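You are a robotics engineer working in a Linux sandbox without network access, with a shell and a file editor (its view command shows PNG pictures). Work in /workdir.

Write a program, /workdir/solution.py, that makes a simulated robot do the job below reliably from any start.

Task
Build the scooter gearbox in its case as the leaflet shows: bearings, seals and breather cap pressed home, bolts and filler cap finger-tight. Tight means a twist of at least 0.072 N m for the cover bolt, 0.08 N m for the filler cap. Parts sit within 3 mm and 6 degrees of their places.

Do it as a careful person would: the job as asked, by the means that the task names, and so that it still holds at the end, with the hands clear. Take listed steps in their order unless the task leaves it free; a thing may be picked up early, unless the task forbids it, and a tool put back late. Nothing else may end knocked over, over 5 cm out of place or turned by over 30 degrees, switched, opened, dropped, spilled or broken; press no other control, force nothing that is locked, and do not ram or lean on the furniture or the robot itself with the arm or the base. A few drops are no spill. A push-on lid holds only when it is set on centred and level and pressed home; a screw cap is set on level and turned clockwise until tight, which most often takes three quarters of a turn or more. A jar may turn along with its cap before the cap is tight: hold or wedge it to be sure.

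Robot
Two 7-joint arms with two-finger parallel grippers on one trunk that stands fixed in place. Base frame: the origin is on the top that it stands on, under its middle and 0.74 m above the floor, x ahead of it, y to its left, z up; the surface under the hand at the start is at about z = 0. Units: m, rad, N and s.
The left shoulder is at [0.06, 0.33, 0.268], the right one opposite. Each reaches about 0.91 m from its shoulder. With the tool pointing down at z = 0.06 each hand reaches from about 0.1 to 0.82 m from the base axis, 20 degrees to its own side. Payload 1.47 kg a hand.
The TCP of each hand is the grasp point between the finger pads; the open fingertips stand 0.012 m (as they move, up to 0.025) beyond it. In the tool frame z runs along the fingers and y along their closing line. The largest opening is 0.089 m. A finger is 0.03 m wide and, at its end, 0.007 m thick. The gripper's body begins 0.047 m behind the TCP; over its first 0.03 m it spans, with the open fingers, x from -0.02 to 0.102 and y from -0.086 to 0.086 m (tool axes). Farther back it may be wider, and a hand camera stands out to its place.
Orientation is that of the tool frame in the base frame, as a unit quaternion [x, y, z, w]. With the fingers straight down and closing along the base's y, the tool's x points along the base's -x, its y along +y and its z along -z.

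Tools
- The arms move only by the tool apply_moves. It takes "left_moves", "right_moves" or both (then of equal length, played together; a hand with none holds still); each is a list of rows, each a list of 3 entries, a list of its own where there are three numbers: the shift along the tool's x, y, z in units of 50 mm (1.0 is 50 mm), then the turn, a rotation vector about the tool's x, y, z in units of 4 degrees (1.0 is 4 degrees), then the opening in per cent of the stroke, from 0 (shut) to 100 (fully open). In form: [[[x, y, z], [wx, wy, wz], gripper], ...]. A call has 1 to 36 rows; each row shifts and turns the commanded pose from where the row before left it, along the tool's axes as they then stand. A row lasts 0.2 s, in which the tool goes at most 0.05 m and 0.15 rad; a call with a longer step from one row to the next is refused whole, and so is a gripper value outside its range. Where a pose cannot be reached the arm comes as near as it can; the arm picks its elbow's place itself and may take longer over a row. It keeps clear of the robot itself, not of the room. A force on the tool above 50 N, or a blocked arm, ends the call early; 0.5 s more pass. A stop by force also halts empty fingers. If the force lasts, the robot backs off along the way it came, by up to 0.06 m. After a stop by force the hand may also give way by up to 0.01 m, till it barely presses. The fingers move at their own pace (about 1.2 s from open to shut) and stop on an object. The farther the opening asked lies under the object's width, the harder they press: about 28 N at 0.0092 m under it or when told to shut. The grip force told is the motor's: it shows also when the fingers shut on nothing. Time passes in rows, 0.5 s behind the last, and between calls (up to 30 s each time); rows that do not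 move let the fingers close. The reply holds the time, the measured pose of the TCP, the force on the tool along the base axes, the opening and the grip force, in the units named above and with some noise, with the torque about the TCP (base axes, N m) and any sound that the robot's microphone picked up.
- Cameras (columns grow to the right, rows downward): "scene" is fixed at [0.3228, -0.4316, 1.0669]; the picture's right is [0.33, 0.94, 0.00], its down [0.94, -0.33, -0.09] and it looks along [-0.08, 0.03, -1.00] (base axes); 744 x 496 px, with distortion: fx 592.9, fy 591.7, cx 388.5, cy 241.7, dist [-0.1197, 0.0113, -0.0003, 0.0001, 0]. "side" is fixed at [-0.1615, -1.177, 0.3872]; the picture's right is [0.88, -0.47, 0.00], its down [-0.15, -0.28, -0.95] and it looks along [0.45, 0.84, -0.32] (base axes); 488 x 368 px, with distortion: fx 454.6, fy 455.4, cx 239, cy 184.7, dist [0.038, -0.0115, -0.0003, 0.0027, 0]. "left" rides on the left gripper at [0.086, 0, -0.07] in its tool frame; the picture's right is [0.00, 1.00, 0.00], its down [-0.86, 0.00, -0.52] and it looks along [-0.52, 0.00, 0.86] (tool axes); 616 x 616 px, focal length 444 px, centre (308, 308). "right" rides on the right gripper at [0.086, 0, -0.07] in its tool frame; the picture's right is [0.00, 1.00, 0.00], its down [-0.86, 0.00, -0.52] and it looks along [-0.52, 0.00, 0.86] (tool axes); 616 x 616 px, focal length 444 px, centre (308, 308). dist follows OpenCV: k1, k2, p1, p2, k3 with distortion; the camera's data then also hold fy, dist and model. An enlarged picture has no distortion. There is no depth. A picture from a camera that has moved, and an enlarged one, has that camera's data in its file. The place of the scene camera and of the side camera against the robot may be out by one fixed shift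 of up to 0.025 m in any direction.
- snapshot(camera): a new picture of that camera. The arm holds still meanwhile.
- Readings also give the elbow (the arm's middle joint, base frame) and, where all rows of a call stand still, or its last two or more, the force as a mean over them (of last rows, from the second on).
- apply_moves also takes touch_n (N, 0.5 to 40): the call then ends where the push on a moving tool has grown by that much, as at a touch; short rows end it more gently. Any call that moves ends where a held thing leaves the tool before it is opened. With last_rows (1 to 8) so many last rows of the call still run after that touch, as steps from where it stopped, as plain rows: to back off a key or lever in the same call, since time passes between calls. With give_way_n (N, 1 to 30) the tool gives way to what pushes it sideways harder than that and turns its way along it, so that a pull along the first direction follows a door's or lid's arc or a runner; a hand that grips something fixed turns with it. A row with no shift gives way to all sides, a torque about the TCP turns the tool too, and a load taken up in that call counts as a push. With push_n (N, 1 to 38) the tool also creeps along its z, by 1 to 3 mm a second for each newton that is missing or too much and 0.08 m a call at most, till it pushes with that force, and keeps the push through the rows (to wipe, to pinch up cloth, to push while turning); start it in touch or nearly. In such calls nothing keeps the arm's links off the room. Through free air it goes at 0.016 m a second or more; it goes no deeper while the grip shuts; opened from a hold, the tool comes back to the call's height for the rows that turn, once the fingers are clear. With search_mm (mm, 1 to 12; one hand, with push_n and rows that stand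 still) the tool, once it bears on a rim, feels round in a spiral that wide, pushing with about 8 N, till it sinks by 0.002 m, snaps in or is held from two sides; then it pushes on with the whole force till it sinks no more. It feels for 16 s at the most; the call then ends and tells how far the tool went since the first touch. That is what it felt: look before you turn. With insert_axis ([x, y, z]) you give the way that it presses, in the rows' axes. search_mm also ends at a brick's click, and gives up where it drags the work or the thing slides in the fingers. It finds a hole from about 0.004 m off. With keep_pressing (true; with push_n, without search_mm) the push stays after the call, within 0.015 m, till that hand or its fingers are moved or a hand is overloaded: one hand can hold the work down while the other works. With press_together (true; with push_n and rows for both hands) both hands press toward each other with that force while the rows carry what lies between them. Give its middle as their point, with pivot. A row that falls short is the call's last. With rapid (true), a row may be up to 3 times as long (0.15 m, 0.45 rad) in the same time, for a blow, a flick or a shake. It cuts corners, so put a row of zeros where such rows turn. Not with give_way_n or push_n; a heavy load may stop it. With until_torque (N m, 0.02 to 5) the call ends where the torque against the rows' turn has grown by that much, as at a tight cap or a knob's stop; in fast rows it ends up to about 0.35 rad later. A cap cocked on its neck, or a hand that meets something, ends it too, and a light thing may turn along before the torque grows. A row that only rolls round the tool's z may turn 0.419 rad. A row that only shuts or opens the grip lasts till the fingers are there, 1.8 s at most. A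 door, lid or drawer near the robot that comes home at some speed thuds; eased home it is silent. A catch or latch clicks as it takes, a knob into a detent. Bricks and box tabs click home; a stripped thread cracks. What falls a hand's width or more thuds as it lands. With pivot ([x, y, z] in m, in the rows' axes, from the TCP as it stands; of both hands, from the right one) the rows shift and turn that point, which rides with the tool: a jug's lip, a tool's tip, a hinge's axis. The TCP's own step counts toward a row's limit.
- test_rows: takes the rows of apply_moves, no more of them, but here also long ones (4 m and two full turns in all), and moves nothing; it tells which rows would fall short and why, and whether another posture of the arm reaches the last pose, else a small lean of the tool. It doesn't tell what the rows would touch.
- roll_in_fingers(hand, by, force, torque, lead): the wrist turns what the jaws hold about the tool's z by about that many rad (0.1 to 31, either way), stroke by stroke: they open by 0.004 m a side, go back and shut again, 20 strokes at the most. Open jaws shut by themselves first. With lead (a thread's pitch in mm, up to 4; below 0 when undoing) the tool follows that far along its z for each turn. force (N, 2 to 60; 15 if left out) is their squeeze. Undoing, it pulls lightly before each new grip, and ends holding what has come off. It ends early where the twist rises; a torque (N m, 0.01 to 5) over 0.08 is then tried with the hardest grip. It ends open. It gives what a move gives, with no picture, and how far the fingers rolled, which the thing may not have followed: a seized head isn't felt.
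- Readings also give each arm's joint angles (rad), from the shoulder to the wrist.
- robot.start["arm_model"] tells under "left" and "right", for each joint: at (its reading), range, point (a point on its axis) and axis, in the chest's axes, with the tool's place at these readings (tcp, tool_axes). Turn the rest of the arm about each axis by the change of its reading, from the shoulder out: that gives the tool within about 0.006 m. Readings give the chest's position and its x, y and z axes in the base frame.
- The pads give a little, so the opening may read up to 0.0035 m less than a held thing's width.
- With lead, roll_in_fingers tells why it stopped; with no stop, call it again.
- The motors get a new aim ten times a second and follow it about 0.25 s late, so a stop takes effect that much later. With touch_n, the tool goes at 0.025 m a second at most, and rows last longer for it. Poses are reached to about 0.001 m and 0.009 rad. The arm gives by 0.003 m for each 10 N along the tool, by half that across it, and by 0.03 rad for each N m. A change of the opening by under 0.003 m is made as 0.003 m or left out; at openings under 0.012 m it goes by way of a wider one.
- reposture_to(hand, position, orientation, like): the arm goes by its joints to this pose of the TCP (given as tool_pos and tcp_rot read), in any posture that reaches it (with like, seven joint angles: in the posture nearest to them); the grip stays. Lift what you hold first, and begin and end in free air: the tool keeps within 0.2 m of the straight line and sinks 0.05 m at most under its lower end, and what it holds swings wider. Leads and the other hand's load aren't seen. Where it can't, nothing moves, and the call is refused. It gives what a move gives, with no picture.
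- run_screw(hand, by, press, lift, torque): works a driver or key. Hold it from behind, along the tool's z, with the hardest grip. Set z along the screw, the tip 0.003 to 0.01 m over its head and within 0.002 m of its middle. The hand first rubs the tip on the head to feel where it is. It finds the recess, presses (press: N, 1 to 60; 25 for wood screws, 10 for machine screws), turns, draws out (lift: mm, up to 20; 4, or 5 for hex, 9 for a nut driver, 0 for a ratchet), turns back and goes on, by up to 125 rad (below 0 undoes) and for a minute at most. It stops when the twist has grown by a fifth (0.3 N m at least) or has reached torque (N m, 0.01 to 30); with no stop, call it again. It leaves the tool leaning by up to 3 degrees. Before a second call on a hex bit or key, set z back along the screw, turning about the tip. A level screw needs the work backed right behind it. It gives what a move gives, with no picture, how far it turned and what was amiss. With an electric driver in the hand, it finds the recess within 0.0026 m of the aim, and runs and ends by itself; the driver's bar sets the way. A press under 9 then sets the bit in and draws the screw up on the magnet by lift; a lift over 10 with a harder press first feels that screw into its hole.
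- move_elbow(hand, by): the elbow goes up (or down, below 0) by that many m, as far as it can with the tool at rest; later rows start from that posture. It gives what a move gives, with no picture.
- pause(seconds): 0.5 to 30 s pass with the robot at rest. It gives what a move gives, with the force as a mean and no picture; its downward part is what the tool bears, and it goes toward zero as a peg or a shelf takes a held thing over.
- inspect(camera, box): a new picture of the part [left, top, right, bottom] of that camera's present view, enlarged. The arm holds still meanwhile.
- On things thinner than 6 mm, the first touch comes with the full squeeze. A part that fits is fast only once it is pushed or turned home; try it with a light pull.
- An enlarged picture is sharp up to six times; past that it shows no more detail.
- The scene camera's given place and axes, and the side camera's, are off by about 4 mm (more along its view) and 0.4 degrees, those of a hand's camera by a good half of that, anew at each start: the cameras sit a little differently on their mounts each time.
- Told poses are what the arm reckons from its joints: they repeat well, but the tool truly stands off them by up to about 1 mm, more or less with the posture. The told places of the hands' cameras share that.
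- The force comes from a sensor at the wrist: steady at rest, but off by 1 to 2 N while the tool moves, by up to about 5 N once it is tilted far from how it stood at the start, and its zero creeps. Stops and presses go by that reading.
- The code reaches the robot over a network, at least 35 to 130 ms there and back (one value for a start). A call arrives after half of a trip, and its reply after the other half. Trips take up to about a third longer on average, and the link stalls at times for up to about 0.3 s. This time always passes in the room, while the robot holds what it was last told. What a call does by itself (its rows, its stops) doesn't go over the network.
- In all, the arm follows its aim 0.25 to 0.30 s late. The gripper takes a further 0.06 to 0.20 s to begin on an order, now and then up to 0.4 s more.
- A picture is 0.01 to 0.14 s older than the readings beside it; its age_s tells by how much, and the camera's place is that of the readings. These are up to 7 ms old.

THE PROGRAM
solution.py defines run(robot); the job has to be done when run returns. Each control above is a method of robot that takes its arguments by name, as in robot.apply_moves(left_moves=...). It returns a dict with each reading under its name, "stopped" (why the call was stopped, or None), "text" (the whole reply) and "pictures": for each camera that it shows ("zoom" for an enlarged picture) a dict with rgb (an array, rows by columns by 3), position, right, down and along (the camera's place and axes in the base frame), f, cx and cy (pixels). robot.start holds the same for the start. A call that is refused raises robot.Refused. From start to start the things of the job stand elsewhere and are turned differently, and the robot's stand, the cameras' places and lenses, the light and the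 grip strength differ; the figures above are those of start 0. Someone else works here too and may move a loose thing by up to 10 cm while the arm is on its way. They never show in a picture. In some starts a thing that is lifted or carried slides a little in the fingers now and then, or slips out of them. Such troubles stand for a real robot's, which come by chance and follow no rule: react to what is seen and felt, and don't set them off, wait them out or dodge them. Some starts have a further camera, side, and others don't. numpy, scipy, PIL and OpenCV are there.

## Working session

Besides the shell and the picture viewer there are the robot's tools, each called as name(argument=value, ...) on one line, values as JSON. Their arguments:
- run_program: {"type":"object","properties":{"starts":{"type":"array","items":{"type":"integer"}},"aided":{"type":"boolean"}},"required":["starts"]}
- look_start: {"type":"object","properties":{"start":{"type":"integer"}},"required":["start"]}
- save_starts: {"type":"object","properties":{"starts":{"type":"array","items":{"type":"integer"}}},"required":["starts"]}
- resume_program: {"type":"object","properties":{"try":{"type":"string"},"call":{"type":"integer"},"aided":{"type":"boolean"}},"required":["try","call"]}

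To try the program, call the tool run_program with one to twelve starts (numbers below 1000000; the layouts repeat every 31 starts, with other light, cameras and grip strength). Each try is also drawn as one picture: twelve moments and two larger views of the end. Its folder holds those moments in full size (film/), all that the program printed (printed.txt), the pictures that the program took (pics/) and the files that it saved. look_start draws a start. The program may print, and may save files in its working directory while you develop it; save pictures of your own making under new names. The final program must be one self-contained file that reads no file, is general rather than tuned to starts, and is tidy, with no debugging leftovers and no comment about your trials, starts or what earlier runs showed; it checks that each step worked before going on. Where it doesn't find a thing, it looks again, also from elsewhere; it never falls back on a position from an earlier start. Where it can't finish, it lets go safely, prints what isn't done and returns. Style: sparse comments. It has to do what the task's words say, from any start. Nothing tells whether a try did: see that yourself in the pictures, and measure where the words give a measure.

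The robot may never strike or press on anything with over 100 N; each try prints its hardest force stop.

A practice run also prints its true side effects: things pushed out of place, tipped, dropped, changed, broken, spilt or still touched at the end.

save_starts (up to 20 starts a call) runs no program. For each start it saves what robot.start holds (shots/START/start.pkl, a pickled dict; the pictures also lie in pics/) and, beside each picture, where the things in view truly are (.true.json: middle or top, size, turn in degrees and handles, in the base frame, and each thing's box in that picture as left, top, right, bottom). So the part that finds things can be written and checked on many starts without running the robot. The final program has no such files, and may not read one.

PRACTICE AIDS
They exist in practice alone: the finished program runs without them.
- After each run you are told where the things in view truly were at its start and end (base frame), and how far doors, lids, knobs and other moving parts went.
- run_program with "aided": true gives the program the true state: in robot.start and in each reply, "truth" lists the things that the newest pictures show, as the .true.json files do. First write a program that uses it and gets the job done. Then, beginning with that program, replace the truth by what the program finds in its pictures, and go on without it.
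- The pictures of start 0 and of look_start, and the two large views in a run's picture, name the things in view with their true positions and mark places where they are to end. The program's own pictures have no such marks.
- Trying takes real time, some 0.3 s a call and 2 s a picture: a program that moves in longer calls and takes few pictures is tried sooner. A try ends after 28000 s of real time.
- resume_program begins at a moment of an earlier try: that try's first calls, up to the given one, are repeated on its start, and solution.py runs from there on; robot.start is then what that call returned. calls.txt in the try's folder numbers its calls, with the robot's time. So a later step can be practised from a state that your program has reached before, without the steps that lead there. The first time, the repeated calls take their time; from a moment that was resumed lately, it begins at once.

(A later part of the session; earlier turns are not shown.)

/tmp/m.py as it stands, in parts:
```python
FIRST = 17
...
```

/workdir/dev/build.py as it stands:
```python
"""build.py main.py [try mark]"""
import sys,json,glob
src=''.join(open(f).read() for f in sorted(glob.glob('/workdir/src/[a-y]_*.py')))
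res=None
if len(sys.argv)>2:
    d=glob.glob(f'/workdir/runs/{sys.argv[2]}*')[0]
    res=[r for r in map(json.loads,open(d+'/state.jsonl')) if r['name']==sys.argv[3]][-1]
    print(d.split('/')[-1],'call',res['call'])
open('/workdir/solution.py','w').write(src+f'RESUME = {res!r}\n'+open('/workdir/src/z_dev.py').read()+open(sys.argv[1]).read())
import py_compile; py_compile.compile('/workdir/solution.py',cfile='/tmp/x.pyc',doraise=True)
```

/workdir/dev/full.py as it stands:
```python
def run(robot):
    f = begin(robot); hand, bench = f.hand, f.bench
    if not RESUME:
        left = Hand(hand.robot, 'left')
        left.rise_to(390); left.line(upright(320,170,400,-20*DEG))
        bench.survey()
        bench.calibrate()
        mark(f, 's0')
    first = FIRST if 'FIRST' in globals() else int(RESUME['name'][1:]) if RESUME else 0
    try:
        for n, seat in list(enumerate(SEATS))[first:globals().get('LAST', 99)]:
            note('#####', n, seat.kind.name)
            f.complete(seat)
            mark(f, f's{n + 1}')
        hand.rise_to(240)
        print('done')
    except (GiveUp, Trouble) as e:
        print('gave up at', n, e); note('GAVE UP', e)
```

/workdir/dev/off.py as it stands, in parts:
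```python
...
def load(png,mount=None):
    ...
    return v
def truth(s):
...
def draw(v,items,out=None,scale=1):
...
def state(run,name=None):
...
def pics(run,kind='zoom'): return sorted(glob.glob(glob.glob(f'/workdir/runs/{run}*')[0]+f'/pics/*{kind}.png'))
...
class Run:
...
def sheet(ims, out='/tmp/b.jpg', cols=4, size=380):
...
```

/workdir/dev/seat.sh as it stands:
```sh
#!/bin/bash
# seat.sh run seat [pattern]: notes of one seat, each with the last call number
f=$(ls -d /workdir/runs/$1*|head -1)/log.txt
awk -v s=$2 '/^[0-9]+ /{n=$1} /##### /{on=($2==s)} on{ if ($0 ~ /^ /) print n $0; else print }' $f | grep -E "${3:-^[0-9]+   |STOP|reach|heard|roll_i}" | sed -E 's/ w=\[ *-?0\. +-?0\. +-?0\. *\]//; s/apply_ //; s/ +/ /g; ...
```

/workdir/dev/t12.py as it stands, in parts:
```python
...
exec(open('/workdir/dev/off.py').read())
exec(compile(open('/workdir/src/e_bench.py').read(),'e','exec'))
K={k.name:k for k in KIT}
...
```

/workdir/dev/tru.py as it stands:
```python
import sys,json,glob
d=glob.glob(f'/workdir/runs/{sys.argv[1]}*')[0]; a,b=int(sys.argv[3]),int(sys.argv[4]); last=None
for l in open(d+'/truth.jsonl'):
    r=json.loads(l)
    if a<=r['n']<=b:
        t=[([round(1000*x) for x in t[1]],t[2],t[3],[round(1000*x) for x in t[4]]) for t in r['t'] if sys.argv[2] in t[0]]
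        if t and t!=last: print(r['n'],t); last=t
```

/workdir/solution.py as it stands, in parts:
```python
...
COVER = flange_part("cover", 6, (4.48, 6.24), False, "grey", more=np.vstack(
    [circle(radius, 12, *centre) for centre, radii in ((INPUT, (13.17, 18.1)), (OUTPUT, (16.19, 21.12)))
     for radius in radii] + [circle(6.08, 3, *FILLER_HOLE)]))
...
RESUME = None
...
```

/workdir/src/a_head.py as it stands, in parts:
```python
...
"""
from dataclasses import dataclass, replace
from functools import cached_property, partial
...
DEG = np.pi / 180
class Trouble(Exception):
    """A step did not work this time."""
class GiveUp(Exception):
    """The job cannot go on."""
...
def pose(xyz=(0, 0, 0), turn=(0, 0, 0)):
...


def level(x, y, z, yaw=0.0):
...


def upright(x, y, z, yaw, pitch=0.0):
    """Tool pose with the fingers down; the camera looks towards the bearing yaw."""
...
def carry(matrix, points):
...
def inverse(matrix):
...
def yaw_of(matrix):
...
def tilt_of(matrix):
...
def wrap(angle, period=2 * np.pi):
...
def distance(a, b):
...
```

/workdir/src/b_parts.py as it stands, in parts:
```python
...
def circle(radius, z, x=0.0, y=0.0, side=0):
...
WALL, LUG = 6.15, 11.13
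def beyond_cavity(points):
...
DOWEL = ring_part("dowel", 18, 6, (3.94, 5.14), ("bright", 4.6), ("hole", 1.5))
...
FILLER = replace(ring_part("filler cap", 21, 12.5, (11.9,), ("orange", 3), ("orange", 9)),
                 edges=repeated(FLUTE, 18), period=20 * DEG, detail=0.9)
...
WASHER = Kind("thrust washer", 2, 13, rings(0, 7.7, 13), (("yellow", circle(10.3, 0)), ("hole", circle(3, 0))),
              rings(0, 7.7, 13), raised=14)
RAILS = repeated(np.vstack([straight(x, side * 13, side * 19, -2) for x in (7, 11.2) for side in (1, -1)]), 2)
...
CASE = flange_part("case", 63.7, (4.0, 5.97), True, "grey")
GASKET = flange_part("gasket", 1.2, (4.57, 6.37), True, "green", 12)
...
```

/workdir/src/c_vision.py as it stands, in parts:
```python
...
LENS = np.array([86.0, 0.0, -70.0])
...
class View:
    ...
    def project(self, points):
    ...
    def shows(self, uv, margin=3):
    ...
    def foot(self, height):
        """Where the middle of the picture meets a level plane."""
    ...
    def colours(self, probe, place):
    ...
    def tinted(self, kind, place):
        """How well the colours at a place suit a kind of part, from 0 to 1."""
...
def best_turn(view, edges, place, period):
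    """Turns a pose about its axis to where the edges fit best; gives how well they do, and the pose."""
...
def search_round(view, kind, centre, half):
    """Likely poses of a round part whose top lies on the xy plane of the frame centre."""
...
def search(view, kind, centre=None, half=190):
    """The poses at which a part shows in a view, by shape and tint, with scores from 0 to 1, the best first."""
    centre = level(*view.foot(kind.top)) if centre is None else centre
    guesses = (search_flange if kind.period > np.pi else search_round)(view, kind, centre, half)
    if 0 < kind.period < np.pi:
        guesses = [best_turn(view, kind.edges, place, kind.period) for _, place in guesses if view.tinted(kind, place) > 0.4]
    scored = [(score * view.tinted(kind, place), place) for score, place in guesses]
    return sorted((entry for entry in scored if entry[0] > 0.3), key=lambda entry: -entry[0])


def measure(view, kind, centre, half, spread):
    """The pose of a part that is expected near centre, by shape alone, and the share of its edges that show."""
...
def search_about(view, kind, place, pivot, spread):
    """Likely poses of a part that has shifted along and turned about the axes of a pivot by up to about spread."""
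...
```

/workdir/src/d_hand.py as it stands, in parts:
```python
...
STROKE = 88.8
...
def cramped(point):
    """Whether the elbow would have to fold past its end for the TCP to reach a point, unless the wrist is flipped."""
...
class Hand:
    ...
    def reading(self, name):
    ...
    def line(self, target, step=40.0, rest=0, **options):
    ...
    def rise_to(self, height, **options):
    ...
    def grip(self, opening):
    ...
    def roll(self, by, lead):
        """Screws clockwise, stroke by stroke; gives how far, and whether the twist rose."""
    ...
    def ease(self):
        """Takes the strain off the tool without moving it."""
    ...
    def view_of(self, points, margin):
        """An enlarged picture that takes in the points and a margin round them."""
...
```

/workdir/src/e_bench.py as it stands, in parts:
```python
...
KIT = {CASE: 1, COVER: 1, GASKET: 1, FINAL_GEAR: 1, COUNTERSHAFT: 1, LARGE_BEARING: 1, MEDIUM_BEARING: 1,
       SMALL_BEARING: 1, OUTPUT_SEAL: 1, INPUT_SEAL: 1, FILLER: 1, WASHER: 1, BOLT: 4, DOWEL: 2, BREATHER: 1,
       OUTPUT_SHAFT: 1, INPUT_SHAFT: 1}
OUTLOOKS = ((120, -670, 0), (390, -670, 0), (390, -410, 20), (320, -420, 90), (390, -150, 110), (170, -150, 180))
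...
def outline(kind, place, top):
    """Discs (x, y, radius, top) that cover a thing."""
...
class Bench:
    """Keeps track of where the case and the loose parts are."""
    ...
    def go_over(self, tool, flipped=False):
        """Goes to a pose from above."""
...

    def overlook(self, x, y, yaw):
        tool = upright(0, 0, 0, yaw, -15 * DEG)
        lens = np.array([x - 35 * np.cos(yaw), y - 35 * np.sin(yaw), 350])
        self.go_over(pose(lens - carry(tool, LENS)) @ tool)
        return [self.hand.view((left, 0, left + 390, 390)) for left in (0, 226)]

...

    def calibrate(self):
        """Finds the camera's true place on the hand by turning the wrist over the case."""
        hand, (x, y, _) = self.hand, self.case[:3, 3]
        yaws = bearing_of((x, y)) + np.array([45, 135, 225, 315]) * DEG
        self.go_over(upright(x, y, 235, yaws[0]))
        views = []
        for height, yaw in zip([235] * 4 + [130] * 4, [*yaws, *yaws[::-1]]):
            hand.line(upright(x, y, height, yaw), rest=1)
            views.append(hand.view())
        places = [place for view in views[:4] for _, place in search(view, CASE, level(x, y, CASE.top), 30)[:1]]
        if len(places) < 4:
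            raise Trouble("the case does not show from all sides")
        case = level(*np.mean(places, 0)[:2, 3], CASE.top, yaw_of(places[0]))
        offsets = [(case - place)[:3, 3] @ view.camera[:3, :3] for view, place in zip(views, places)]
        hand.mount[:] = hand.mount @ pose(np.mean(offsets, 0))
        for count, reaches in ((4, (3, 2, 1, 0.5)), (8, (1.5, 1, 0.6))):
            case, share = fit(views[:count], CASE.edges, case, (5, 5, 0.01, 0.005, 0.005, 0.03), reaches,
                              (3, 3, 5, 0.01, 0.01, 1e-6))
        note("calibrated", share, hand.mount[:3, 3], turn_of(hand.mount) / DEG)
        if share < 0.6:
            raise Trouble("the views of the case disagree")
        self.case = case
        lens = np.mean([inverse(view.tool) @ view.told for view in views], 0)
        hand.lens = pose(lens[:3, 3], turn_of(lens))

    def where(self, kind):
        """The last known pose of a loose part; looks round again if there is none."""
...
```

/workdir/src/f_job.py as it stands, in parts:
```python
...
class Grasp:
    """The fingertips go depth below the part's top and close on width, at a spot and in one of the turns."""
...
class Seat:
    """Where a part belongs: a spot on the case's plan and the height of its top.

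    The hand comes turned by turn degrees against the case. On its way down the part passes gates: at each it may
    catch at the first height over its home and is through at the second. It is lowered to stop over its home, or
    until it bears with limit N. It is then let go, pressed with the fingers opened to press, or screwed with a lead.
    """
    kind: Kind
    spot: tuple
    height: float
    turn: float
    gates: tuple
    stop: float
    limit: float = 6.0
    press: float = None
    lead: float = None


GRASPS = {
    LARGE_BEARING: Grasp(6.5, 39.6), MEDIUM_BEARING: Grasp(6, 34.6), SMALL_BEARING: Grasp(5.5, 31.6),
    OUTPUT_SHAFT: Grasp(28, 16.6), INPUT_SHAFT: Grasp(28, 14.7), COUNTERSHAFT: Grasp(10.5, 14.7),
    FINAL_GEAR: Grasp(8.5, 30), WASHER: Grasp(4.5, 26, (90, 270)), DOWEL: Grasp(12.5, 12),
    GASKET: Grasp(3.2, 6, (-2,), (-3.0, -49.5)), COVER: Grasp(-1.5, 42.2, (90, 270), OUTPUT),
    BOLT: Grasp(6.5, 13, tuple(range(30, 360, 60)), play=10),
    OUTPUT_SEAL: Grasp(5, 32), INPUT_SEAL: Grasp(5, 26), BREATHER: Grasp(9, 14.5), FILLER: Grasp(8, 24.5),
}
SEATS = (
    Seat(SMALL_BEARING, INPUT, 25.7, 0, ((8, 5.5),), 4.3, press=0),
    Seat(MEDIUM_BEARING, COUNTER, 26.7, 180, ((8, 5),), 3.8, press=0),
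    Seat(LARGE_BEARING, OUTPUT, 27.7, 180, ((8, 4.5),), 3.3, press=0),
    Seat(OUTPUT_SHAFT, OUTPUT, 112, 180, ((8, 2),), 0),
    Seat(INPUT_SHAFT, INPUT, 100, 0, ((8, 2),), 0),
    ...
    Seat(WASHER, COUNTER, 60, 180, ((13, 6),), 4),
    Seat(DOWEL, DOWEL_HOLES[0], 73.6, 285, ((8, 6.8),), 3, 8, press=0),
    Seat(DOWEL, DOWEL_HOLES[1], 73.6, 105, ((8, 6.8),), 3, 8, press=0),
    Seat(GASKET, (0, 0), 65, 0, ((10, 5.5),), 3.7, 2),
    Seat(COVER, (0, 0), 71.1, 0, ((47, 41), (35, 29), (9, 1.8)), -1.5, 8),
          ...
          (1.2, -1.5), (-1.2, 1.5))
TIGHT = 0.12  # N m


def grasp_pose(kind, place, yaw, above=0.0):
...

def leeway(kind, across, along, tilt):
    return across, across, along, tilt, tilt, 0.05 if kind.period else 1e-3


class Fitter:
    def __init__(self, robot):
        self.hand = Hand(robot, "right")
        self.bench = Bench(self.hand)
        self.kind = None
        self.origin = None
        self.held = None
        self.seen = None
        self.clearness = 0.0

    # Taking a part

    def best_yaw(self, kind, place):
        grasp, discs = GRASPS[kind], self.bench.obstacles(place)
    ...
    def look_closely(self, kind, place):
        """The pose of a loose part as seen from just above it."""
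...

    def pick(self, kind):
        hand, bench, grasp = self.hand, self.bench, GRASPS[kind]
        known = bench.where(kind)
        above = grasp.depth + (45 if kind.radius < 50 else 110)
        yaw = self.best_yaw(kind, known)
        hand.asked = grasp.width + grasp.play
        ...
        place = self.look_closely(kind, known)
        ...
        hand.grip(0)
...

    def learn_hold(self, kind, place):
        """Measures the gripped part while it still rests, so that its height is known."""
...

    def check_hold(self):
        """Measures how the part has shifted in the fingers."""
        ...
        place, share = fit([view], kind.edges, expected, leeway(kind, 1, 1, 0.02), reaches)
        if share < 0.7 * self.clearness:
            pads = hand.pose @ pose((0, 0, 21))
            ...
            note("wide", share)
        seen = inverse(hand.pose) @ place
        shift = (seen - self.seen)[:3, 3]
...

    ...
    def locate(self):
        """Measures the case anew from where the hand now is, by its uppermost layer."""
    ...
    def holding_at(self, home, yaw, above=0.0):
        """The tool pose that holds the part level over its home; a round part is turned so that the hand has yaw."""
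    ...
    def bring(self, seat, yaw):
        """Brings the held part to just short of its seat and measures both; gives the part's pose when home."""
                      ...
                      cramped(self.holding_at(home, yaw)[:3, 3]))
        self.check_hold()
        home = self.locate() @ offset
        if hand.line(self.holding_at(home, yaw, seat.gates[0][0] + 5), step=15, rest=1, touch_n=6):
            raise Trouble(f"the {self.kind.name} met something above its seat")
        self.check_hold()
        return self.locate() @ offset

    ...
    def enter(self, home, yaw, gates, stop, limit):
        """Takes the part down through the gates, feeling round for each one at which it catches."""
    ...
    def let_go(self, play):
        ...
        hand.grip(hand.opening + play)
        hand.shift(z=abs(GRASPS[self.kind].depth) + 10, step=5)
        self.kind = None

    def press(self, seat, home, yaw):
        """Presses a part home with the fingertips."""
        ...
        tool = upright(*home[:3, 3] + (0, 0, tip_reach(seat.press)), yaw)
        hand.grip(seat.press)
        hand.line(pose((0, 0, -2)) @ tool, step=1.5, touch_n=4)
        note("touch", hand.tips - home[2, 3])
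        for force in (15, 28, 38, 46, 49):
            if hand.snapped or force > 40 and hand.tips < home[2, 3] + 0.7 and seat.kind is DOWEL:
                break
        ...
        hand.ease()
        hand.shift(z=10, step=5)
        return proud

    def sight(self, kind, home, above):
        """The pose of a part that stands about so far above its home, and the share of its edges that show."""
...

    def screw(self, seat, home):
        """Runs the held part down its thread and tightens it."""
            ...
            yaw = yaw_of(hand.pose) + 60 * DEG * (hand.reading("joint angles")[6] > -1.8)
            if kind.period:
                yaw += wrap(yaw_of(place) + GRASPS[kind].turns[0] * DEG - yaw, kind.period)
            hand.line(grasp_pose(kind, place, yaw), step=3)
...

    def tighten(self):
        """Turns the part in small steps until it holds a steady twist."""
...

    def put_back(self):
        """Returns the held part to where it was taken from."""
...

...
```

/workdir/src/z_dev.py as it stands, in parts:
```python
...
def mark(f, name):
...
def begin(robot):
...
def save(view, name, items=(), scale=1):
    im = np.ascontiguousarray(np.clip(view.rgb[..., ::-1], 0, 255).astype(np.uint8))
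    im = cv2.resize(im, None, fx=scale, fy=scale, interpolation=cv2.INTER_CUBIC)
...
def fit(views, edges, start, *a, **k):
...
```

```bash
cd /workdir && python - <<'EOF'
import re,collections
D=collections.defaultdict(list)
for s in (313,314,337,339):
    seat=None; last=collections.defaultdict(list)
    for l in open(f'runs/031_start{s}/log.txt'):
        if '#####' in l: seat=int(l.split()[1]); name=' '.join(l.split()[2:])
        if l.startswith('   fed') and seat!=10: x=l.replace('[',' ').replace(']',' ').split(); last[seat,name,'f'].append(f'{float(x[1]):.1f}/{float(x[4]):.0f}N')
        if l.startswith('   touch'): last[seat,name,'f'].append('t'+l.split()[1])
    for k,v in last.items(): D[k].append(' '.join(v))
for k in sorted(D): print(k[0],k[1][:8],' | '.join(D[k]))
EOF
grep -h "=====" runs/031_start313/log.txt | awk '{printf "%s ",$5}'; echo; for n in $(grep -h "=====" runs/031_start313/log.txt | awk '{print $5}'); do grep -E "^$n " runs/031_start313/log.txt | grep -o "t=[0-9]*" | head -1; done | tr '\n' ' '
```

```text
0 small be 3.8/0N t1.17 | 4.3/4N t2.16 | 4.5/0N t1.39 | 3.8/-0N t1.65
1 medium b 3.7/0N t1.33 | 4.4/10N t1.90 | 3.3/0N t1.25 | 4.1/-0N t2.20
2 large be 2.1/0N t1.65 | 3.5/0N t2.28 | 3.0/0N t1.71 | 3.3/3N t2.14
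3 output s 0.1/0N | 0.6/10N | 0.2/3N | -0.5/0N
4 input sh -0.2/0N | 0.0/2N | -0.0/-0N | -0.1/0N
5 counters 8.5/0N -0.2/2N | 9.5/-0N 0.4/6N | 10.6/-0N 10.7/6N -0.1/5N 9.7/-0N -0.2/0N | 8.2/-0N 0.2/0N
6 final ge 63.0/0N 13.7/0N -0.1/6N | 63.2/0N 13.7/0N 0.5/9N | 63.0/-0N 13.8/-0N 0.0/9N | 62.7/0N 12.9/0N -0.6/2N
7 thrust w 4.0/0N | 3.5/0N | 3.8/0N | 4.0/0N
8 dowel 7.3/8N 5.9/10N t5.79 | 6.7/9N t7.03 | 3.1/10N t3.23 | 7.8/9N 6.5/9N t7.29
9 dowel 5.7/9N t5.50 | 3.9/10N t4.49 | 3.2/7N t3.48 | 3.8/9N t5.02
11 cover 39.4/-0N 28.0/0N 0.8/10N | 39.6/0N 27.9/0N 0.1/9N | 39.0/0N 26.3/0N 0.0/9N
12 bolt 17.9/0N 8.1/8N | 18.5/-0N 8.4/6N | 19.1/0N 8.1/5N
13 bolt 18.1/-0N 7.5/6N | 19.0/0N 8.0/6N | 18.6/0N 8.5/6N
14 bolt 18.4/-0N 8.1/6N | 18.3/-0N 7.9/6N | 18.4/0N 8.5/5N
15 bolt 19.0/0N 7.6/6N | 18.2/-0N 8.2/6N | 18.4/1N 8.1/9N
16 output s 25.8/0N 1.4/-0N t1.38 | 26.0/0N 1.7/1N t2.12 | 25.4/-0N 1.4/-0N t1.93
17 input se 13.6/0N 1.5/0N t1.71 | 13.4/-0N 1.5/2N t1.97 | 13.2/-0N 1.3/0N t1.74
18 breather 1.2/3N t1.15 | 1.4/6N t1.63 | 1.0/4N t1.06
19 filler c 4.4/6N | 4.9/6N | 4.4/6N
48 92 141 184 215 258 311 364 408 471 525 608 681 742 818 880 936 982 1040 1082 1213 
t=59 t=126 t=203 t=266 t=307 t=372 t=450 t=521 t=578 t=664 t=739 t=880 t=977 t=1196 t=1431 t=1652 t=1865 t=1923 t=1999 t=2059 t=2319 
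```

```bash
cd /workdir && sed -i -E 's/(^|[^._a-z])note\(/\1dbg(/' src/d_hand.py src/f_job.py src/z_dev.py && sed -i 's/        note("calibrated"/        dbg("calibrated"/' src/e_bench.py && python - <<'EOF'
p='/workdir/src/e_bench.py'; s=open(p).read()
a=s.index('    def overlook('); b=s.index('    def calibrate(')
s=s[:a]+'''    def overlook(self, x, y, yaw, kinds):
        """What shows from an outlook: the kind, score and pose of each part, and the point it was seen from."""
        tool = upright(0, 0, 0, yaw, -15 * DEG)
        lens = np.array([x - 35 * np.cos(yaw), y - 35 * np.sin(yaw), 350])
        self.go_over(pose(lens - carry(tool, LENS)) @ tool)
        for left in (0, 226):
            view = self.hand.view((left, 0, left + 390, 390))
            for kind in kinds:
                for score, place in search(view, kind):
                    if score > 0.45 and place[1, 3] < 10:
                        if kind is WASHER:
                            place = best_turn(view, RAILS, place, np.pi)[1]
                        yield kind, score, level(*place[:2, 3], kind.top, yaw_of(place)), lens

    def behind_case(self, point, eye):
        sight = [eye + (point - eye) * (eye[2] - z) / (eye[2] - point[2]) for z in (point[2], max(point[2], 70))]
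        return self.case is not None and beyond_cavity(carry(inverse(self.case), sight)).min() < WALL

    def taken(self, point, radius):
        """Whether a known thing lies at a point."""
        discs = np.vstack([outline(*thing, 0) for thing in self.loose] + [(0, 1e3, 0, 0)])
        return (np.linalg.norm(discs[:, :2] - point[:2], axis=1) < discs[:, 2] + min(radius, 20) - 3).any()

    def places(self, kind):
        return [place for other, place in self.loose if other is kind]

    def forget(self, place):
        self.loose = [thing for thing in self.loose if thing[1] is not place]

    def survey(self, shift=0.0):
        """Finds all loose parts anew, the larger and clearer ones first."""
        self.loose = [thing for thing in self.loose if thing[0] is CASE]
        kinds = [kind for kind in KIT if len(self.places(kind)) < self.wanted[kind]]
        found = [entry for x, y, yaw in OUTLOOKS for entry in self.overlook(x + shift, y + shift, yaw * DEG, kinds)]
        for kind, _, place, eye in sorted(found, key=lambda entry: (kinds.index(entry[0]), -entry[1])):
            point = place[:3, 3]
            if (len(self.places(kind)) < self.wanted[kind] and not self.behind_case(point, eye)
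                    and not self.taken(point, kind.radius)):
                self.loose.append((kind, place))
                if kind is CASE:
                    self.case = place
        dbg("missing", [(kind.name, self.wanted[kind] - len(self.places(kind))) for kind in KIT if len(self.places(kind)) < self.wanted[kind]])

'''+s[b:]
s=s.replace('''        hand, (x, y, _) = self.hand, self.case[:3, 3]
        yaws =''','''        hand, (x, y, _) = self.hand, self.where(CASE)[:3, 3]
        hand.mount[:] = np.eye(4)
        yaws =''')
open(p,'w').write(s)

p='/workdir/src/a_head.py'; s=open(p).read()
s=s.replace('from dataclasses import','from contextlib import suppress\nfrom dataclasses import')
open(p,'w').write(s)

p='/workdir/src/f_job.py'; s=open(p).read()
s=s.replace('GASKET: Grasp(3.2, 6, (-2,), (-3.0, -49.5))','GASKET: Grasp(5, 6.3, (-4,), (-3.5, -49.3))')
s=s.replace('Seat(GASKET, (0, 0), 65, 0, ((10, 5.5),), 3.7, 2)','Seat(GASKET, (0, 0), 65.3, 0, ((10, 7.5),), 5, 2)')
s=s.replace('((8, 6.8),), 3, 8, press=0)','((8, 6.5),), 3, 13, press=0)')
s=s.replace('''        self.clearness = 0.0

''','''        self.clearness = 0.0
        self.free = None
        self.home = None

''')
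a=s.index('    def pick(self'); b=s.index('    def learn_hold(')
s=s[:a]+'''    def hover(self, kind, place, yaw):
        """Brings the open hand over a part."""
        grasp = GRASPS[kind]
        self.hand.asked = grasp.width + grasp.play
        self.bench.go_over(grasp_pose(kind, place, yaw, grasp.depth + (45 if kind.radius < 50 else 110)),
                           cramped(grasp_pose(kind, place, yaw)[:3, 3]))

    def pick(self, kind):
        known = self.bench.where(kind)
        yaw = self.best_yaw(kind, known)
        self.hover(kind, known, yaw)
        place = self.look_closely(kind, known)
        if len(GRASPS[kind].turns) < 10 and kind.period:
            yaw += wrap(yaw_of(place) - yaw_of(known), kind.period)
        self.origin = place, yaw
        self.bench.forget(known)
        self.lift(kind, place, yaw)

    def lift(self, kind, place, yaw):
        hand, grasp = self.hand, GRASPS[kind]
        tool = grasp_pose(kind, place, yaw)
        if (hand.line(pose((0, 0, abs(grasp.depth) + 12)) @ tool, step=15, touch_n=5)
                or hand.line(tool, step=3, rest=1, touch_n=5)):
            raise Trouble(f"the fingers met something beside the {kind.name}")
        hand.grip(0)
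        dbg("grip", hand.opening, hand.xyz - tool[:3, 3], hand.force)
        if abs(hand.opening - grasp.width) > 2.5:
            raise Trouble(f"the fingers missed the {kind.name}")
        self.learn_hold(kind, place)
        self.kind, hand.holds = kind, hand.opening
        hand.shift(z=25, step=5)

'''+s[b:]
a=s.index('        if share < 0.7 * self.clearness:'); b=s.index('        seen = inverse(hand.pose) @ place')
s=s[:a]+'''        if share < 0.85 * self.clearness:
            guesses = search_about(view, kind, expected, hand.pose @ pose((0, 0, 21)), SLIDE)
            other, better = max((fit([view], kind.edges, guess, leeway(kind, 1, 1, 0.04)) for guess in guesses),
                                key=lambda entry: entry[1])
            dbg("wide", share, better)
            if better > 1.15 * share:
                place, share = other, better
'''+s[b:]
s=s.replace('''TIGHT = 0.12  # N m
''','''SLIDE = (1.5, 0.3, 3, 2.5 * DEG, 5 * DEG, 2 * DEG)
TIGHT = 0.12  # N m
''')
s=s.replace('''        self.check_hold()
        home = self.locate() @ offset
''','''        self.check_hold()
        if tilt_of(self.held) > 5 * DEG:
            raise Trouble(f"the {self.kind.name} hangs askew in the fingers")
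        home = self.locate() @ offset
''')
s=s.replace('''        hand.shift(z=abs(GRASPS[self.kind].depth) + 10, step=5)
        self.kind = None
''','''        hand.shift(z=abs(GRASPS[self.kind].depth) + 10, step=5)
''')
s=s.replace('''        hand.grip(seat.press)
        hand.line(pose((0, 0, -2)) @ tool, step=1.5, touch_n=4)
''','''        hand.grip(seat.press)
        if hand.tips > home[2, 3] + 30:
            hand.line(pose((0, 0, 20)) @ tool, step=10, touch_n=4)
        hand.line(pose((0, 0, -2)) @ tool, step=1.5, touch_n=4)
''')
s=s.replace('''        hand.shift(z=10, step=5)
        return proud
''','''        hand.shift(z=10, step=5)
        if not hand.snapped and proud > (2 if seat.kind is DOWEL else 1.2):
            raise Trouble(f"the {seat.kind.name} stands proud of its seat")
''')
a=s.index('    def screw(self'); b=s.index('    def tighten(')
s=s[:a]+'''    def screw(self, seat, home, above):
        """Runs a part that stands so far above its home down its thread and tightens it."""
        hand, kind, stopped = self.hand, seat.kind, False
        hand.ease()
        for _ in range(9):
            if not hand.holds:
                hand.grip(GRASPS[kind].width + 8)
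                place, share = self.sight(kind, home, above)
                if share < 0.3:
                    raise Trouble(f"the {kind.name} does not show in its hole")
                above = place[2, 3] - home[2, 3]
                yaw = yaw_of(hand.pose) + 60 * DEG * (hand.reading("joint angles")[6] > -1.8)
                hand.line(grasp_pose(kind, place, nearest_turn(kind, place, yaw)), step=3)
                if stopped and self.tighten():
                    hand.shift(z=GRASPS[kind].depth + 10, step=5)
                    return
            rolled, stopped = hand.roll(13, seat.lead)
            above = max(above - seat.lead * rolled / (2 * np.pi), 0)
        raise Trouble(f"the {kind.name} does not come tight")

'''+s[b:]
s=s.replace('''def leeway(''','''def nearest_turn(kind, place, yaw):
    """The yaw nearest to the given one at which the fingers suit a part."""
    if kind.period and len(GRASPS[kind].turns) < 10 or kind is FILLER:
        yaw += min(wrap(yaw_of(place) + np.array(GRASPS[kind].turns) * DEG - yaw), key=abs)
    return yaw


def leeway(''')
a=s.index('    def put_back(')
s=s[:a]+'''    def confirm(self, seat, home):
        kind = seat.kind
        self.hand.rise_to(seat.height + (70 if kind.radius < 50 else 120), step=15)
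        place, share = self.sight(kind, home, 0)
        felt = seat.lead or seat.press is not None
        if share < 0.35 or place[2, 3] > home[2, 3] + (3.5 if felt else 2) or tilt_of(place) > 4.5 * DEG:
            raise Trouble(f"the {kind.name} does not sit in its place")

    # Starting over

    def put_back(self):
        """Sets the held part down where it was taken from."""
        hand, (place, yaw) = self.hand, self.origin
        hand.ease()
        hand.rise_to(self.bench.built_up + self.kind.height + 30, step=5)
        self.bench.go_over(self.holding_at(place, yaw, 30), cramped(self.holding_at(place, yaw)[:3, 3]))
        try:
            self.check_hold()
            self.enter(place, yaw, ((18, 2),), -1, 4)
        except Trouble:
            if hand.holds:
                hand.line(self.holding_at(place, yaw, -2), step=1.5, touch_n=3)

    def back_off(self):
        """Puts down what the hand still holds and takes the open hand away."""
        hand = self.hand
        if hand.holds:
            self.home = None
            with suppress(Trouble):
                self.put_back()
        hand.holds = 0.0
        hand.ease()
        hand.grip(min(hand.opening + 6, STROKE))
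        hand.shift(z=30, step=5)

    def revisit(self, seat, yaw):
        """The pose of a part that was let go at its seat, if it is still there."""
        kind = seat.kind
        self.hover(kind, pose((0, 0, seat.gates[0][0])) @ self.home, yaw)
        view = self.hand.view_of(carry(self.home, ((0, 0, 0), (0, 0, seat.gates[0][0]))), kind.radius + 12)
        guesses = [pose((0, 0, z)) @ self.home for z in np.arange(0, seat.gates[0][0] + 4, 4)]
        place, share = max((measure(view, kind, guess, 6, leeway(kind, 2, 2, 0.05)) for guess in guesses),
                           key=lambda entry: entry[1])
        dbg("revisit", (place - self.home)[:3, 3], place[:2, 2] / DEG, share)
        return place if share > 0.5 else None

    def attempt(self, seat, again):
        hand, kind = self.hand, seat.kind
        yaw = yaw_of(self.bench.case) + seat.turn * DEG
        place = None if self.home is None else self.revisit(seat, yaw)
        if place is None:
            self.home = None
            if again:
                self.bench.survey()
            self.pick(kind)
        elif not seat.takes(place - self.home):
            self.lift(kind, place, nearest_turn(kind, place, yaw))
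        if hand.holds:
            self.home = self.bring(seat, yaw)
            hand.snapped = False
            self.enter(self.home, yaw, seat.gates, seat.stop, seat.limit)
            place = hand.pose @ self.held
            if not seat.lead:
                self.let_go(3 if seat.height < CASE.top and seat.press is not None else 6)
        if seat.lead:
            self.screw(seat, self.home, (place - self.home)[2, 3])
        elif seat.press is not None:
            self.press(seat, self.home, yaw)
        self.confirm(seat, self.home)

    def install(self, seat):
        bench, kind = self.bench, seat.kind
        self.home = None
        for number in range(6):
            try:
                self.attempt(seat, number > 0)
                break
            except Trouble as trouble:
                dbg("TROUBLE", trouble)
                print(f"{trouble}; starting over")
                self.back_off()
        else:
            raise GiveUp(f"the {kind.name} could not be fitted")
        bench.wanted[kind] -= 1
        bench.built_up = max(bench.built_up, seat.height)
        if kind.period > np.pi:
            bench.layer = (kind, seat.height)

    def prepare(self):
        for shift in (0, 30, -30):
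            with suppress(Trouble):
                self.bench.survey(shift)
                return self.bench.calibrate()
        raise GiveUp("the case could not be measured")
'''
s=s.replace('''    lead: float = None

''','''    lead: float = None

    def takes(self, offset):
        """Whether a part whose pose is that far from home needs no more than its pressing or screwing."""
        room = self.gates[-1][1] if self.lead or self.press is not None else 2
        return np.hypot(*offset[:2, 3]) < 2.5 and offset[2, 3] < room + 0.5

''')
open(p,'w').write(s)
open('/workdir/dev/full.py','w').write('''def run(robot):
    f = begin(robot); hand, bench = f.hand, f.bench
    if not RESUME:
        left = Hand(hand.robot, 'left')
        left.rise_to(390); left.line(upright(320,170,400,-20*DEG))
        f.prepare()
        mark(f, 's0')
    first = FIRST if 'FIRST' in globals() else int(RESUME['name'][1:]) if RESUME else 0
    try:
        for n, seat in list(enumerate(SEATS))[first:globals().get('LAST', 99)]:
            dbg('#####', n, seat.kind.name)
            f.install(seat)
            mark(f, f's{n + 1}')
        hand.rise_to(240)
        print('done')
    except (GiveUp, Trouble) as e:
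        print('gave up at', n, e); dbg('GAVE UP', e)
    import resource; dbg('RSS', resource.getrusage(resource.RUSAGE_SELF).ru_maxrss // 1024)
''')
EOF
grep -n "dbg\|note" src/z_dev.py | head; grep -n "self.kind = None" src/f_job.py; sed -n '/def look_closely/,/return found/p' src/f_job.py
```

```text
8:def dbg(*a):
85:        if any(n in t['name'] for n in names): dbg('T', t['name'], t['centre'], t['yaw'], t['tilt'], t['foot_top_z'])
92:        self.kind = None
    def look_closely(self, kind, place):
        """The pose of a loose part as seen from just above it."""
        view = self.hand.view_of(carry(place, ((0, 0, 0), (0, 0, -kind.height))), kind.radius + 14)
        found, share = measure(view, kind, place, 14, leeway(kind, 2, 0.1, 0.004))
        dbg("look", kind.name, found[:3, 3] - place[:3, 3], found[2, 3] - kind.top, share)
        if share < 0.4:
            raise Trouble(f"the {kind.name} is no longer where it was")
        return found
```

```bash
cd /workdir && python - <<'EOF'
p='/workdir/src/f_job.py'; s=open(p).read()
s=s.replace('''    if kind.period and len(GRASPS[kind].turns) < 10 or kind is FILLER:
''','''    if kind.period:
''')
s=s.replace("FILLER: Grasp(8, 24.5),","\n    FILLER: Grasp(8, 24.5, tuple(range(0, 360, 20))),").replace("BREATHER: Grasp(9, 14.5), \n","BREATHER: Grasp(9, 14.5),\n")
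s=s.replace('''        if len(GRASPS[kind].turns) < 10 and kind.period:
            yaw += wrap(yaw_of(place) - yaw_of(known), kind.period)
        self.origin = place, yaw
        self.bench.forget(known)
        self.lift(kind, place, yaw)
''','''        self.origin = place, nearest_turn(kind, place, yaw)
        self.bench.forget(known)
        self.lift(kind, *self.origin)
''')
s=s.replace('''        hand.grip(min(hand.opening + 6, STROKE))
''','''        if not hand.asked:
            hand.grip(min(hand.opening + 6, STROKE))
''')
s=s.replace('''        yaw = yaw_of(self.bench.case) + seat.turn * DEG
        place = None if''','''        yaw = yaw_of(self.bench.case) + seat.turn * DEG
        if kind is COVER and self.home is not None:
            yaw += self.origin[1] - yaw_of(self.origin[0])
        place = None if''')
s=s.replace('''            with suppress(Trouble):
                self.bench.survey(shift)
''','''            self.bench = Bench(self.hand)
            with suppress(Trouble):
                self.bench.survey(shift)
''')
open(p,'w').write(s)
p='/workdir/dev/full.py'; s=open(p).read()
s=s.replace("f = begin(robot); hand, bench = f.hand, f.bench","f = begin(robot); hand = f.hand")
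open(p,'w').write(s)
p='/workdir/src/z_dev.py'; s=open(p).read()
s=s.replace("im = np.ascontiguousarray(np.clip(view.rgb[..., ::-1], 0, 255).astype(np.uint8))","im = np.ascontiguousarray(view.rgb[..., ::-1])")
open(p,'w').write(s)
EOF
python dev/build.py dev/full.py && python -m pyflakes solution.py 2>&1 | head; cat > dev/t9.py <<'EOF'
import resource,time
exec(open('/workdir/dev/off.py').read())
exec(compile(open('/workdir/src/e_bench.py').read(),'e','exec'))
def dbg(*a): print(*a)
def rss(): return resource.getrusage(resource.RUSAGE_SELF).ru_maxrss//1024
class H:
    def __init__(s,run): s.P=iter(pics(run)[:12])
    def view(s,box): return load(next(s.P))
for run in sys.argv[1:]:
    b=Bench(H(run)); b.go_over=lambda *a:None; t=time.process_time(); b.survey()
    print(run,rss(),round(time.process_time()-t),len(b.loose),b.case[:3,3])
EOF
python dev/t9.py 031_start3{13,15,19,20,22,24,30,31,40}
```

```text
python3.13: No module named pyflakes
missing [('filler cap', 1)]
031_start313 171 30 20 [ 240.44 -432.01   63.7 ]
missing []
031_start315 173 30 21 [ 242.12 -429.08   63.7 ]
missing []
031_start319 173 29 21 [ 290.49 -431.47   63.7 ]
missing []
031_start320 173 29 21 [ 240.49 -429.9    63.7 ]
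missing []
031_start322 173 28 21 [ 290.09 -430.54   63.7 ]
missing []
031_start324 173 28 21 [ 287.64 -430.88   63.7 ]
missing []
031_start330 173 28 21 [ 240.6 -431.    63.7]
missing []
031_start331 173 27 21 [ 292.4  -429.52   63.7 ]
missing []
031_start340 173 27 21 [ 240.98 -431.56   63.7 ]
```

```bash
cd /workdir && python - <<'EOF'
exec(open('/workdir/dev/off.py').read())
st=state('031_start313','s0'); print([(k,np.round(p[:3,3])) for k,p in st['loose'] if 'filler' in k], len(st['loose']))
for t in truth(313):
    if 'filler' in t['name']: print(t['name'],t['centre'])
for p in pics('031_start313')[:12]:
    v=load(p); c=level(*v.foot(FILLER.top))
    g=search_round(v,FILLER,c,190)
    for t in truth(313):
        if 'filler' in t['name']:
            P=level(1000*t['centre'][0],1000*t['centre'][1],21)
            if v.shows(v.project(P[:3,3])):
                near=[(round(s,2),round(v.tinted(FILLER,pl),2),round(best_turn(v,FILLER.edges,pl,FILLER.period)[0],2)) for s,pl in g if distance(pl[:3,3],P[:3,3])<8]
                print(os.path.basename(p),v.project(P[:3,3]),near,[round(s,2) for s,_ in search(v,FILLER)])
EOF
dev/seat.sh 031_start313 19 '^[0-9]+   ' | head -5
```

```text
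[] 20
1082 ##### 19 filler cap
1136 look filler cap [0.67 0.24 0.12] 0.12 1.00
1139 grip 24.40 [0.88 -0.2 -0.72] [-0.3 -0.8 -0.5]
1140 ref [-0.37 0.77 16.08] [-0.35 -0.05 16.08] [-0.04 -0.05 15.76] [-0.09 -0.73] 0.85 0.86
1157 hold [-0.35 -0.05 16.08] [-0.09 -0.03 0.09] -0.00 [-0.16 -0.67] 0.83
```

```bash
cd /workdir && python dev/tru.py 031_start313 filler 0 1140; python - <<'EOF'
exec(open('/workdir/dev/off.py').read())
import json
for l in open('/workdir/runs/031_start313/truth.jsonl'):
    r=json.loads(l); t=[t for t in r['t'] if 'filler' in t[0]]
    if t: c=1000*np.array(t[0][1]); break
ims=[]
for p in pics('031_start313')[:12]:
    v=load(p); P=level(c[0],c[1],21); uv=v.project(P[:3,3])
    if v.shows(uv,-20):
        g=search_round(v,FILLER,level(*v.foot(21)),190)
        near=[(round(s,2),round(v.tinted(FILLER,pl),2),round(best_turn(v,FILLER.edges,pl,FILLER.period)[0],2)) for s,pl in g if distance(pl[:3,3],P[:3,3])<8]
        print(os.path.basename(p),uv,near,[round(s,2) for s,_ in search(v,FILLER)]); ims.append(draw(v,[(FILLER.rims,P,(0,255,0))]))
sheet(ims,cols=len(ims),size=500)
EOF
```

```text
Traceback (most recent call last):
  File "<stdin>", line 8, in <module>
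NameError: name 'c' is not defined
```

View /tmp/b.jpg

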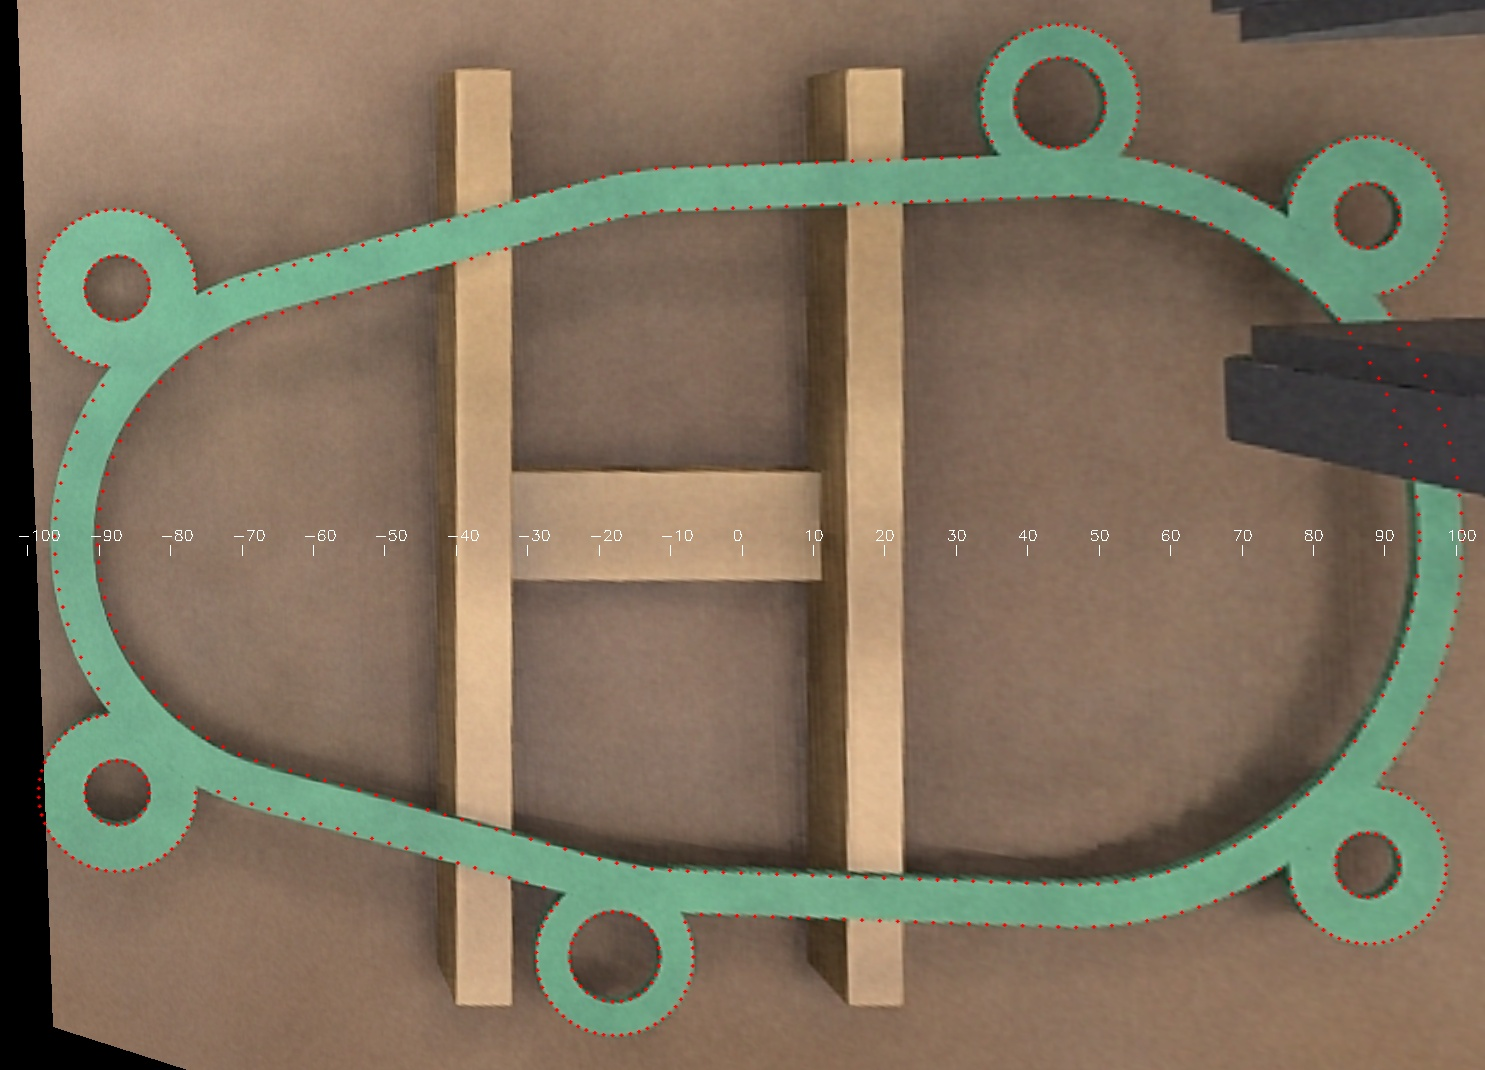

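```bash
cd /workdir && python - <<'EOF'
exec(open('/workdir/dev/off.py').read())
r=Run('031_start313'); c=np.array(r.fits[1136]['found'])[:3,3]; print(c)
print(sorted({t[0] for l in open(r.dir+'/truth.jsonl') for t in json.loads(l)['t']}))
ims=[]
for p in pics('031_start313')[:12]:
    v=load(p); P=level(c[0],c[1],21); uv=v.project(P[:3,3])
    if v.shows(uv,-20):
        g=search_round(v,FILLER,level(*v.foot(21)),190)
        near=[(round(s,2),round(v.tinted(FILLER,pl),2),round(best_turn(v,FILLER.edges,pl,FILLER.period)[0],2)) for s,pl in g if distance(pl[:3,3],P[:3,3])<8]
        print(os.path.basename(p),uv,near,[round(s,2) for s,_ in search(v,FILLER)],np.median(v.colours(circle(6,0),P),0)); ims.append(draw(v,[(FILLER.rims,P,(0,255,0))]))
sheet(ims,cols=len(ims),size=500)
EOF
```

```text
[ 154.94 -758.54   21.12]
['case gasket', 'countershaft', 'cover bolt', 'final gear', 'gearbox cover', 'hollow dowel', 'input shaft', 'large ball bearing', 'medium ball bearing', 'output shaft', 'small ball bearing', 'thrust washer']
006_zoom.png [301.38 435.97] [(0.89, 1.0, 0.32)] [0.32] [194. 108.  44.]
```

View /tmp/b.jpg

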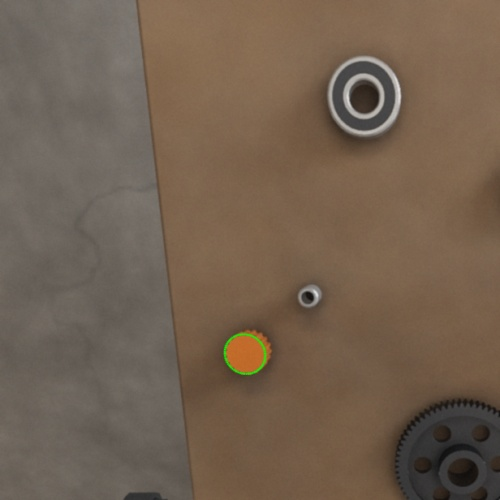

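```bash
cd /workdir && python - <<'EOF'
p='/workdir/src/c_vision.py'; s=open(p).read()
s=s.replace('''    if 0 < kind.period < np.pi:
        guesses = [best_turn(view, kind.edges, place, kind.period) for _, place in guesses if''','''    if 30 * DEG < kind.period < np.pi:
        guesses = [best_turn(view, kind.edges, place, kind.period) for _, place in guesses if''')
open(p,'w').write(s)
EOF
cat > dev/t9.py <<'EOF'
import resource,time,collections
exec(open('/workdir/dev/off.py').read())
exec(compile(open('/workdir/src/e_bench.py').read().replace('score > 0.45','score > 0.3'),'e','exec'))
def dbg(*a):
    if a[1]: print(*a)
class H:
    def __init__(s,run): s.P=iter(pics(run)[:12])
    def view(s,box): return load(next(s.P))
lo=collections.defaultdict(list); hi=collections.defaultdict(list)
for run in sys.argv[1:]:
    b=Bench(H(run)); b.go_over=lambda *a:None; found=[]; ov=b.overlook
    def spy(*a):
        r=list(ov(*a)); found.extend(r); return r
    b.overlook=spy; b.survey()
    for k in KIT:
        ps=b.places(k)
        lo[k.name].append(min([max(s for kk,s,q,e in found if kk is k and distance(q[:3,3],p[:3,3])<6) for p in ps] or [0]))
        hi[k.name].append(max([s for kk,s,q,e in found if kk is k and all(distance(q[:3,3],p[:3,3])>8 for p in ps) and not b.behind_case(q[:3,3],e) and not b.taken(q[:3,3],k.radius)] or [0]))
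for k in lo: print(k.ljust(15),' '.join(f'{x:.2f}'[1:] for x in lo[k]),' false:',' '.join(f'{x:.2f}'[1:] for x in sorted(hi[k])[-3:]))
EOF
python dev/t9.py 031_start3{13,14,15,19,20,22,24,30,31,37,39,40}
```

```text
case            .00 .00 .00 .00 .00 .00 .00 .00 .00 .00 .99 .00  false: .00 .00 .00
cover           .00 .00 .00 .00 .00 .00 .00 .00 .00 .00 .99 .00  false: .00 .00 .00
gasket          .98 .00 .99 .00 .99 .99 .99 .98 .99 .99 .99 .99  false: .00 .00 .00
final gear      .84 .87 .91 .89 .91 .87 .88 .89 .89 .84 .90 .92  false: .00 .00 .00
countershaft    .91 .92 .93 .85 .91 .85 .91 .92 .88 .94 .84 .93  false: .37 .39 .44
large bearing   .97 .99 .98 .96 .98 .94 .96 .95 .95 .91 .92 .94  false: .00 .00 .00
medium bearing  .99 .99 .96 .99 .99 .99 .99 .98 .99 .99 .97 .99  false: .00 .00 .00
small bearing   .99 .99 .99 .99 .98 .95 .99 .99 .99 .99 .99 .99  false: .00 .00 .00
output seal     .91 .93 .88 .86 .91 .80 .90 .89 .91 .87 .87 .92  false: .00 .00 .00
input seal      .94 .91 .91 .90 .92 .92 .91 .94 .95 .84 .92 .92  false: .00 .00 .00
filler cap      .89 .52 .64 .90 .59 .90 .90 .89 .88 .90 .91 .89  false: .00 .00 .00
thrust washer   .98 .96 .98 .97 .98 .97 .96 .98 .96 .87 .97 .98  false: .00 .00 .00
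bolt            .62 .68 .66 .65 .64 .68 .66 .73 .72 .65 .62 .69  false: .00 .00 .00
dowel           .89 .92 .88 .86 .55 .82 .88 .88 .91 .90 .87 .93  false: .37 .37 .39
breather cap    .80 .82 .80 .76 .82 .71 .84 .75 .85 .83 .78 .70  false: .00 .00 .00
output shaft    .97 .97 .98 .96 .71 .69 .95 .98 .96 .98 .88 .87  false: .37 .38 .38
input shaft     .98 .97 .99 .98 .94 .98 .98 .95 .97 .99 .91 .98  false: .56 .57 .58
```

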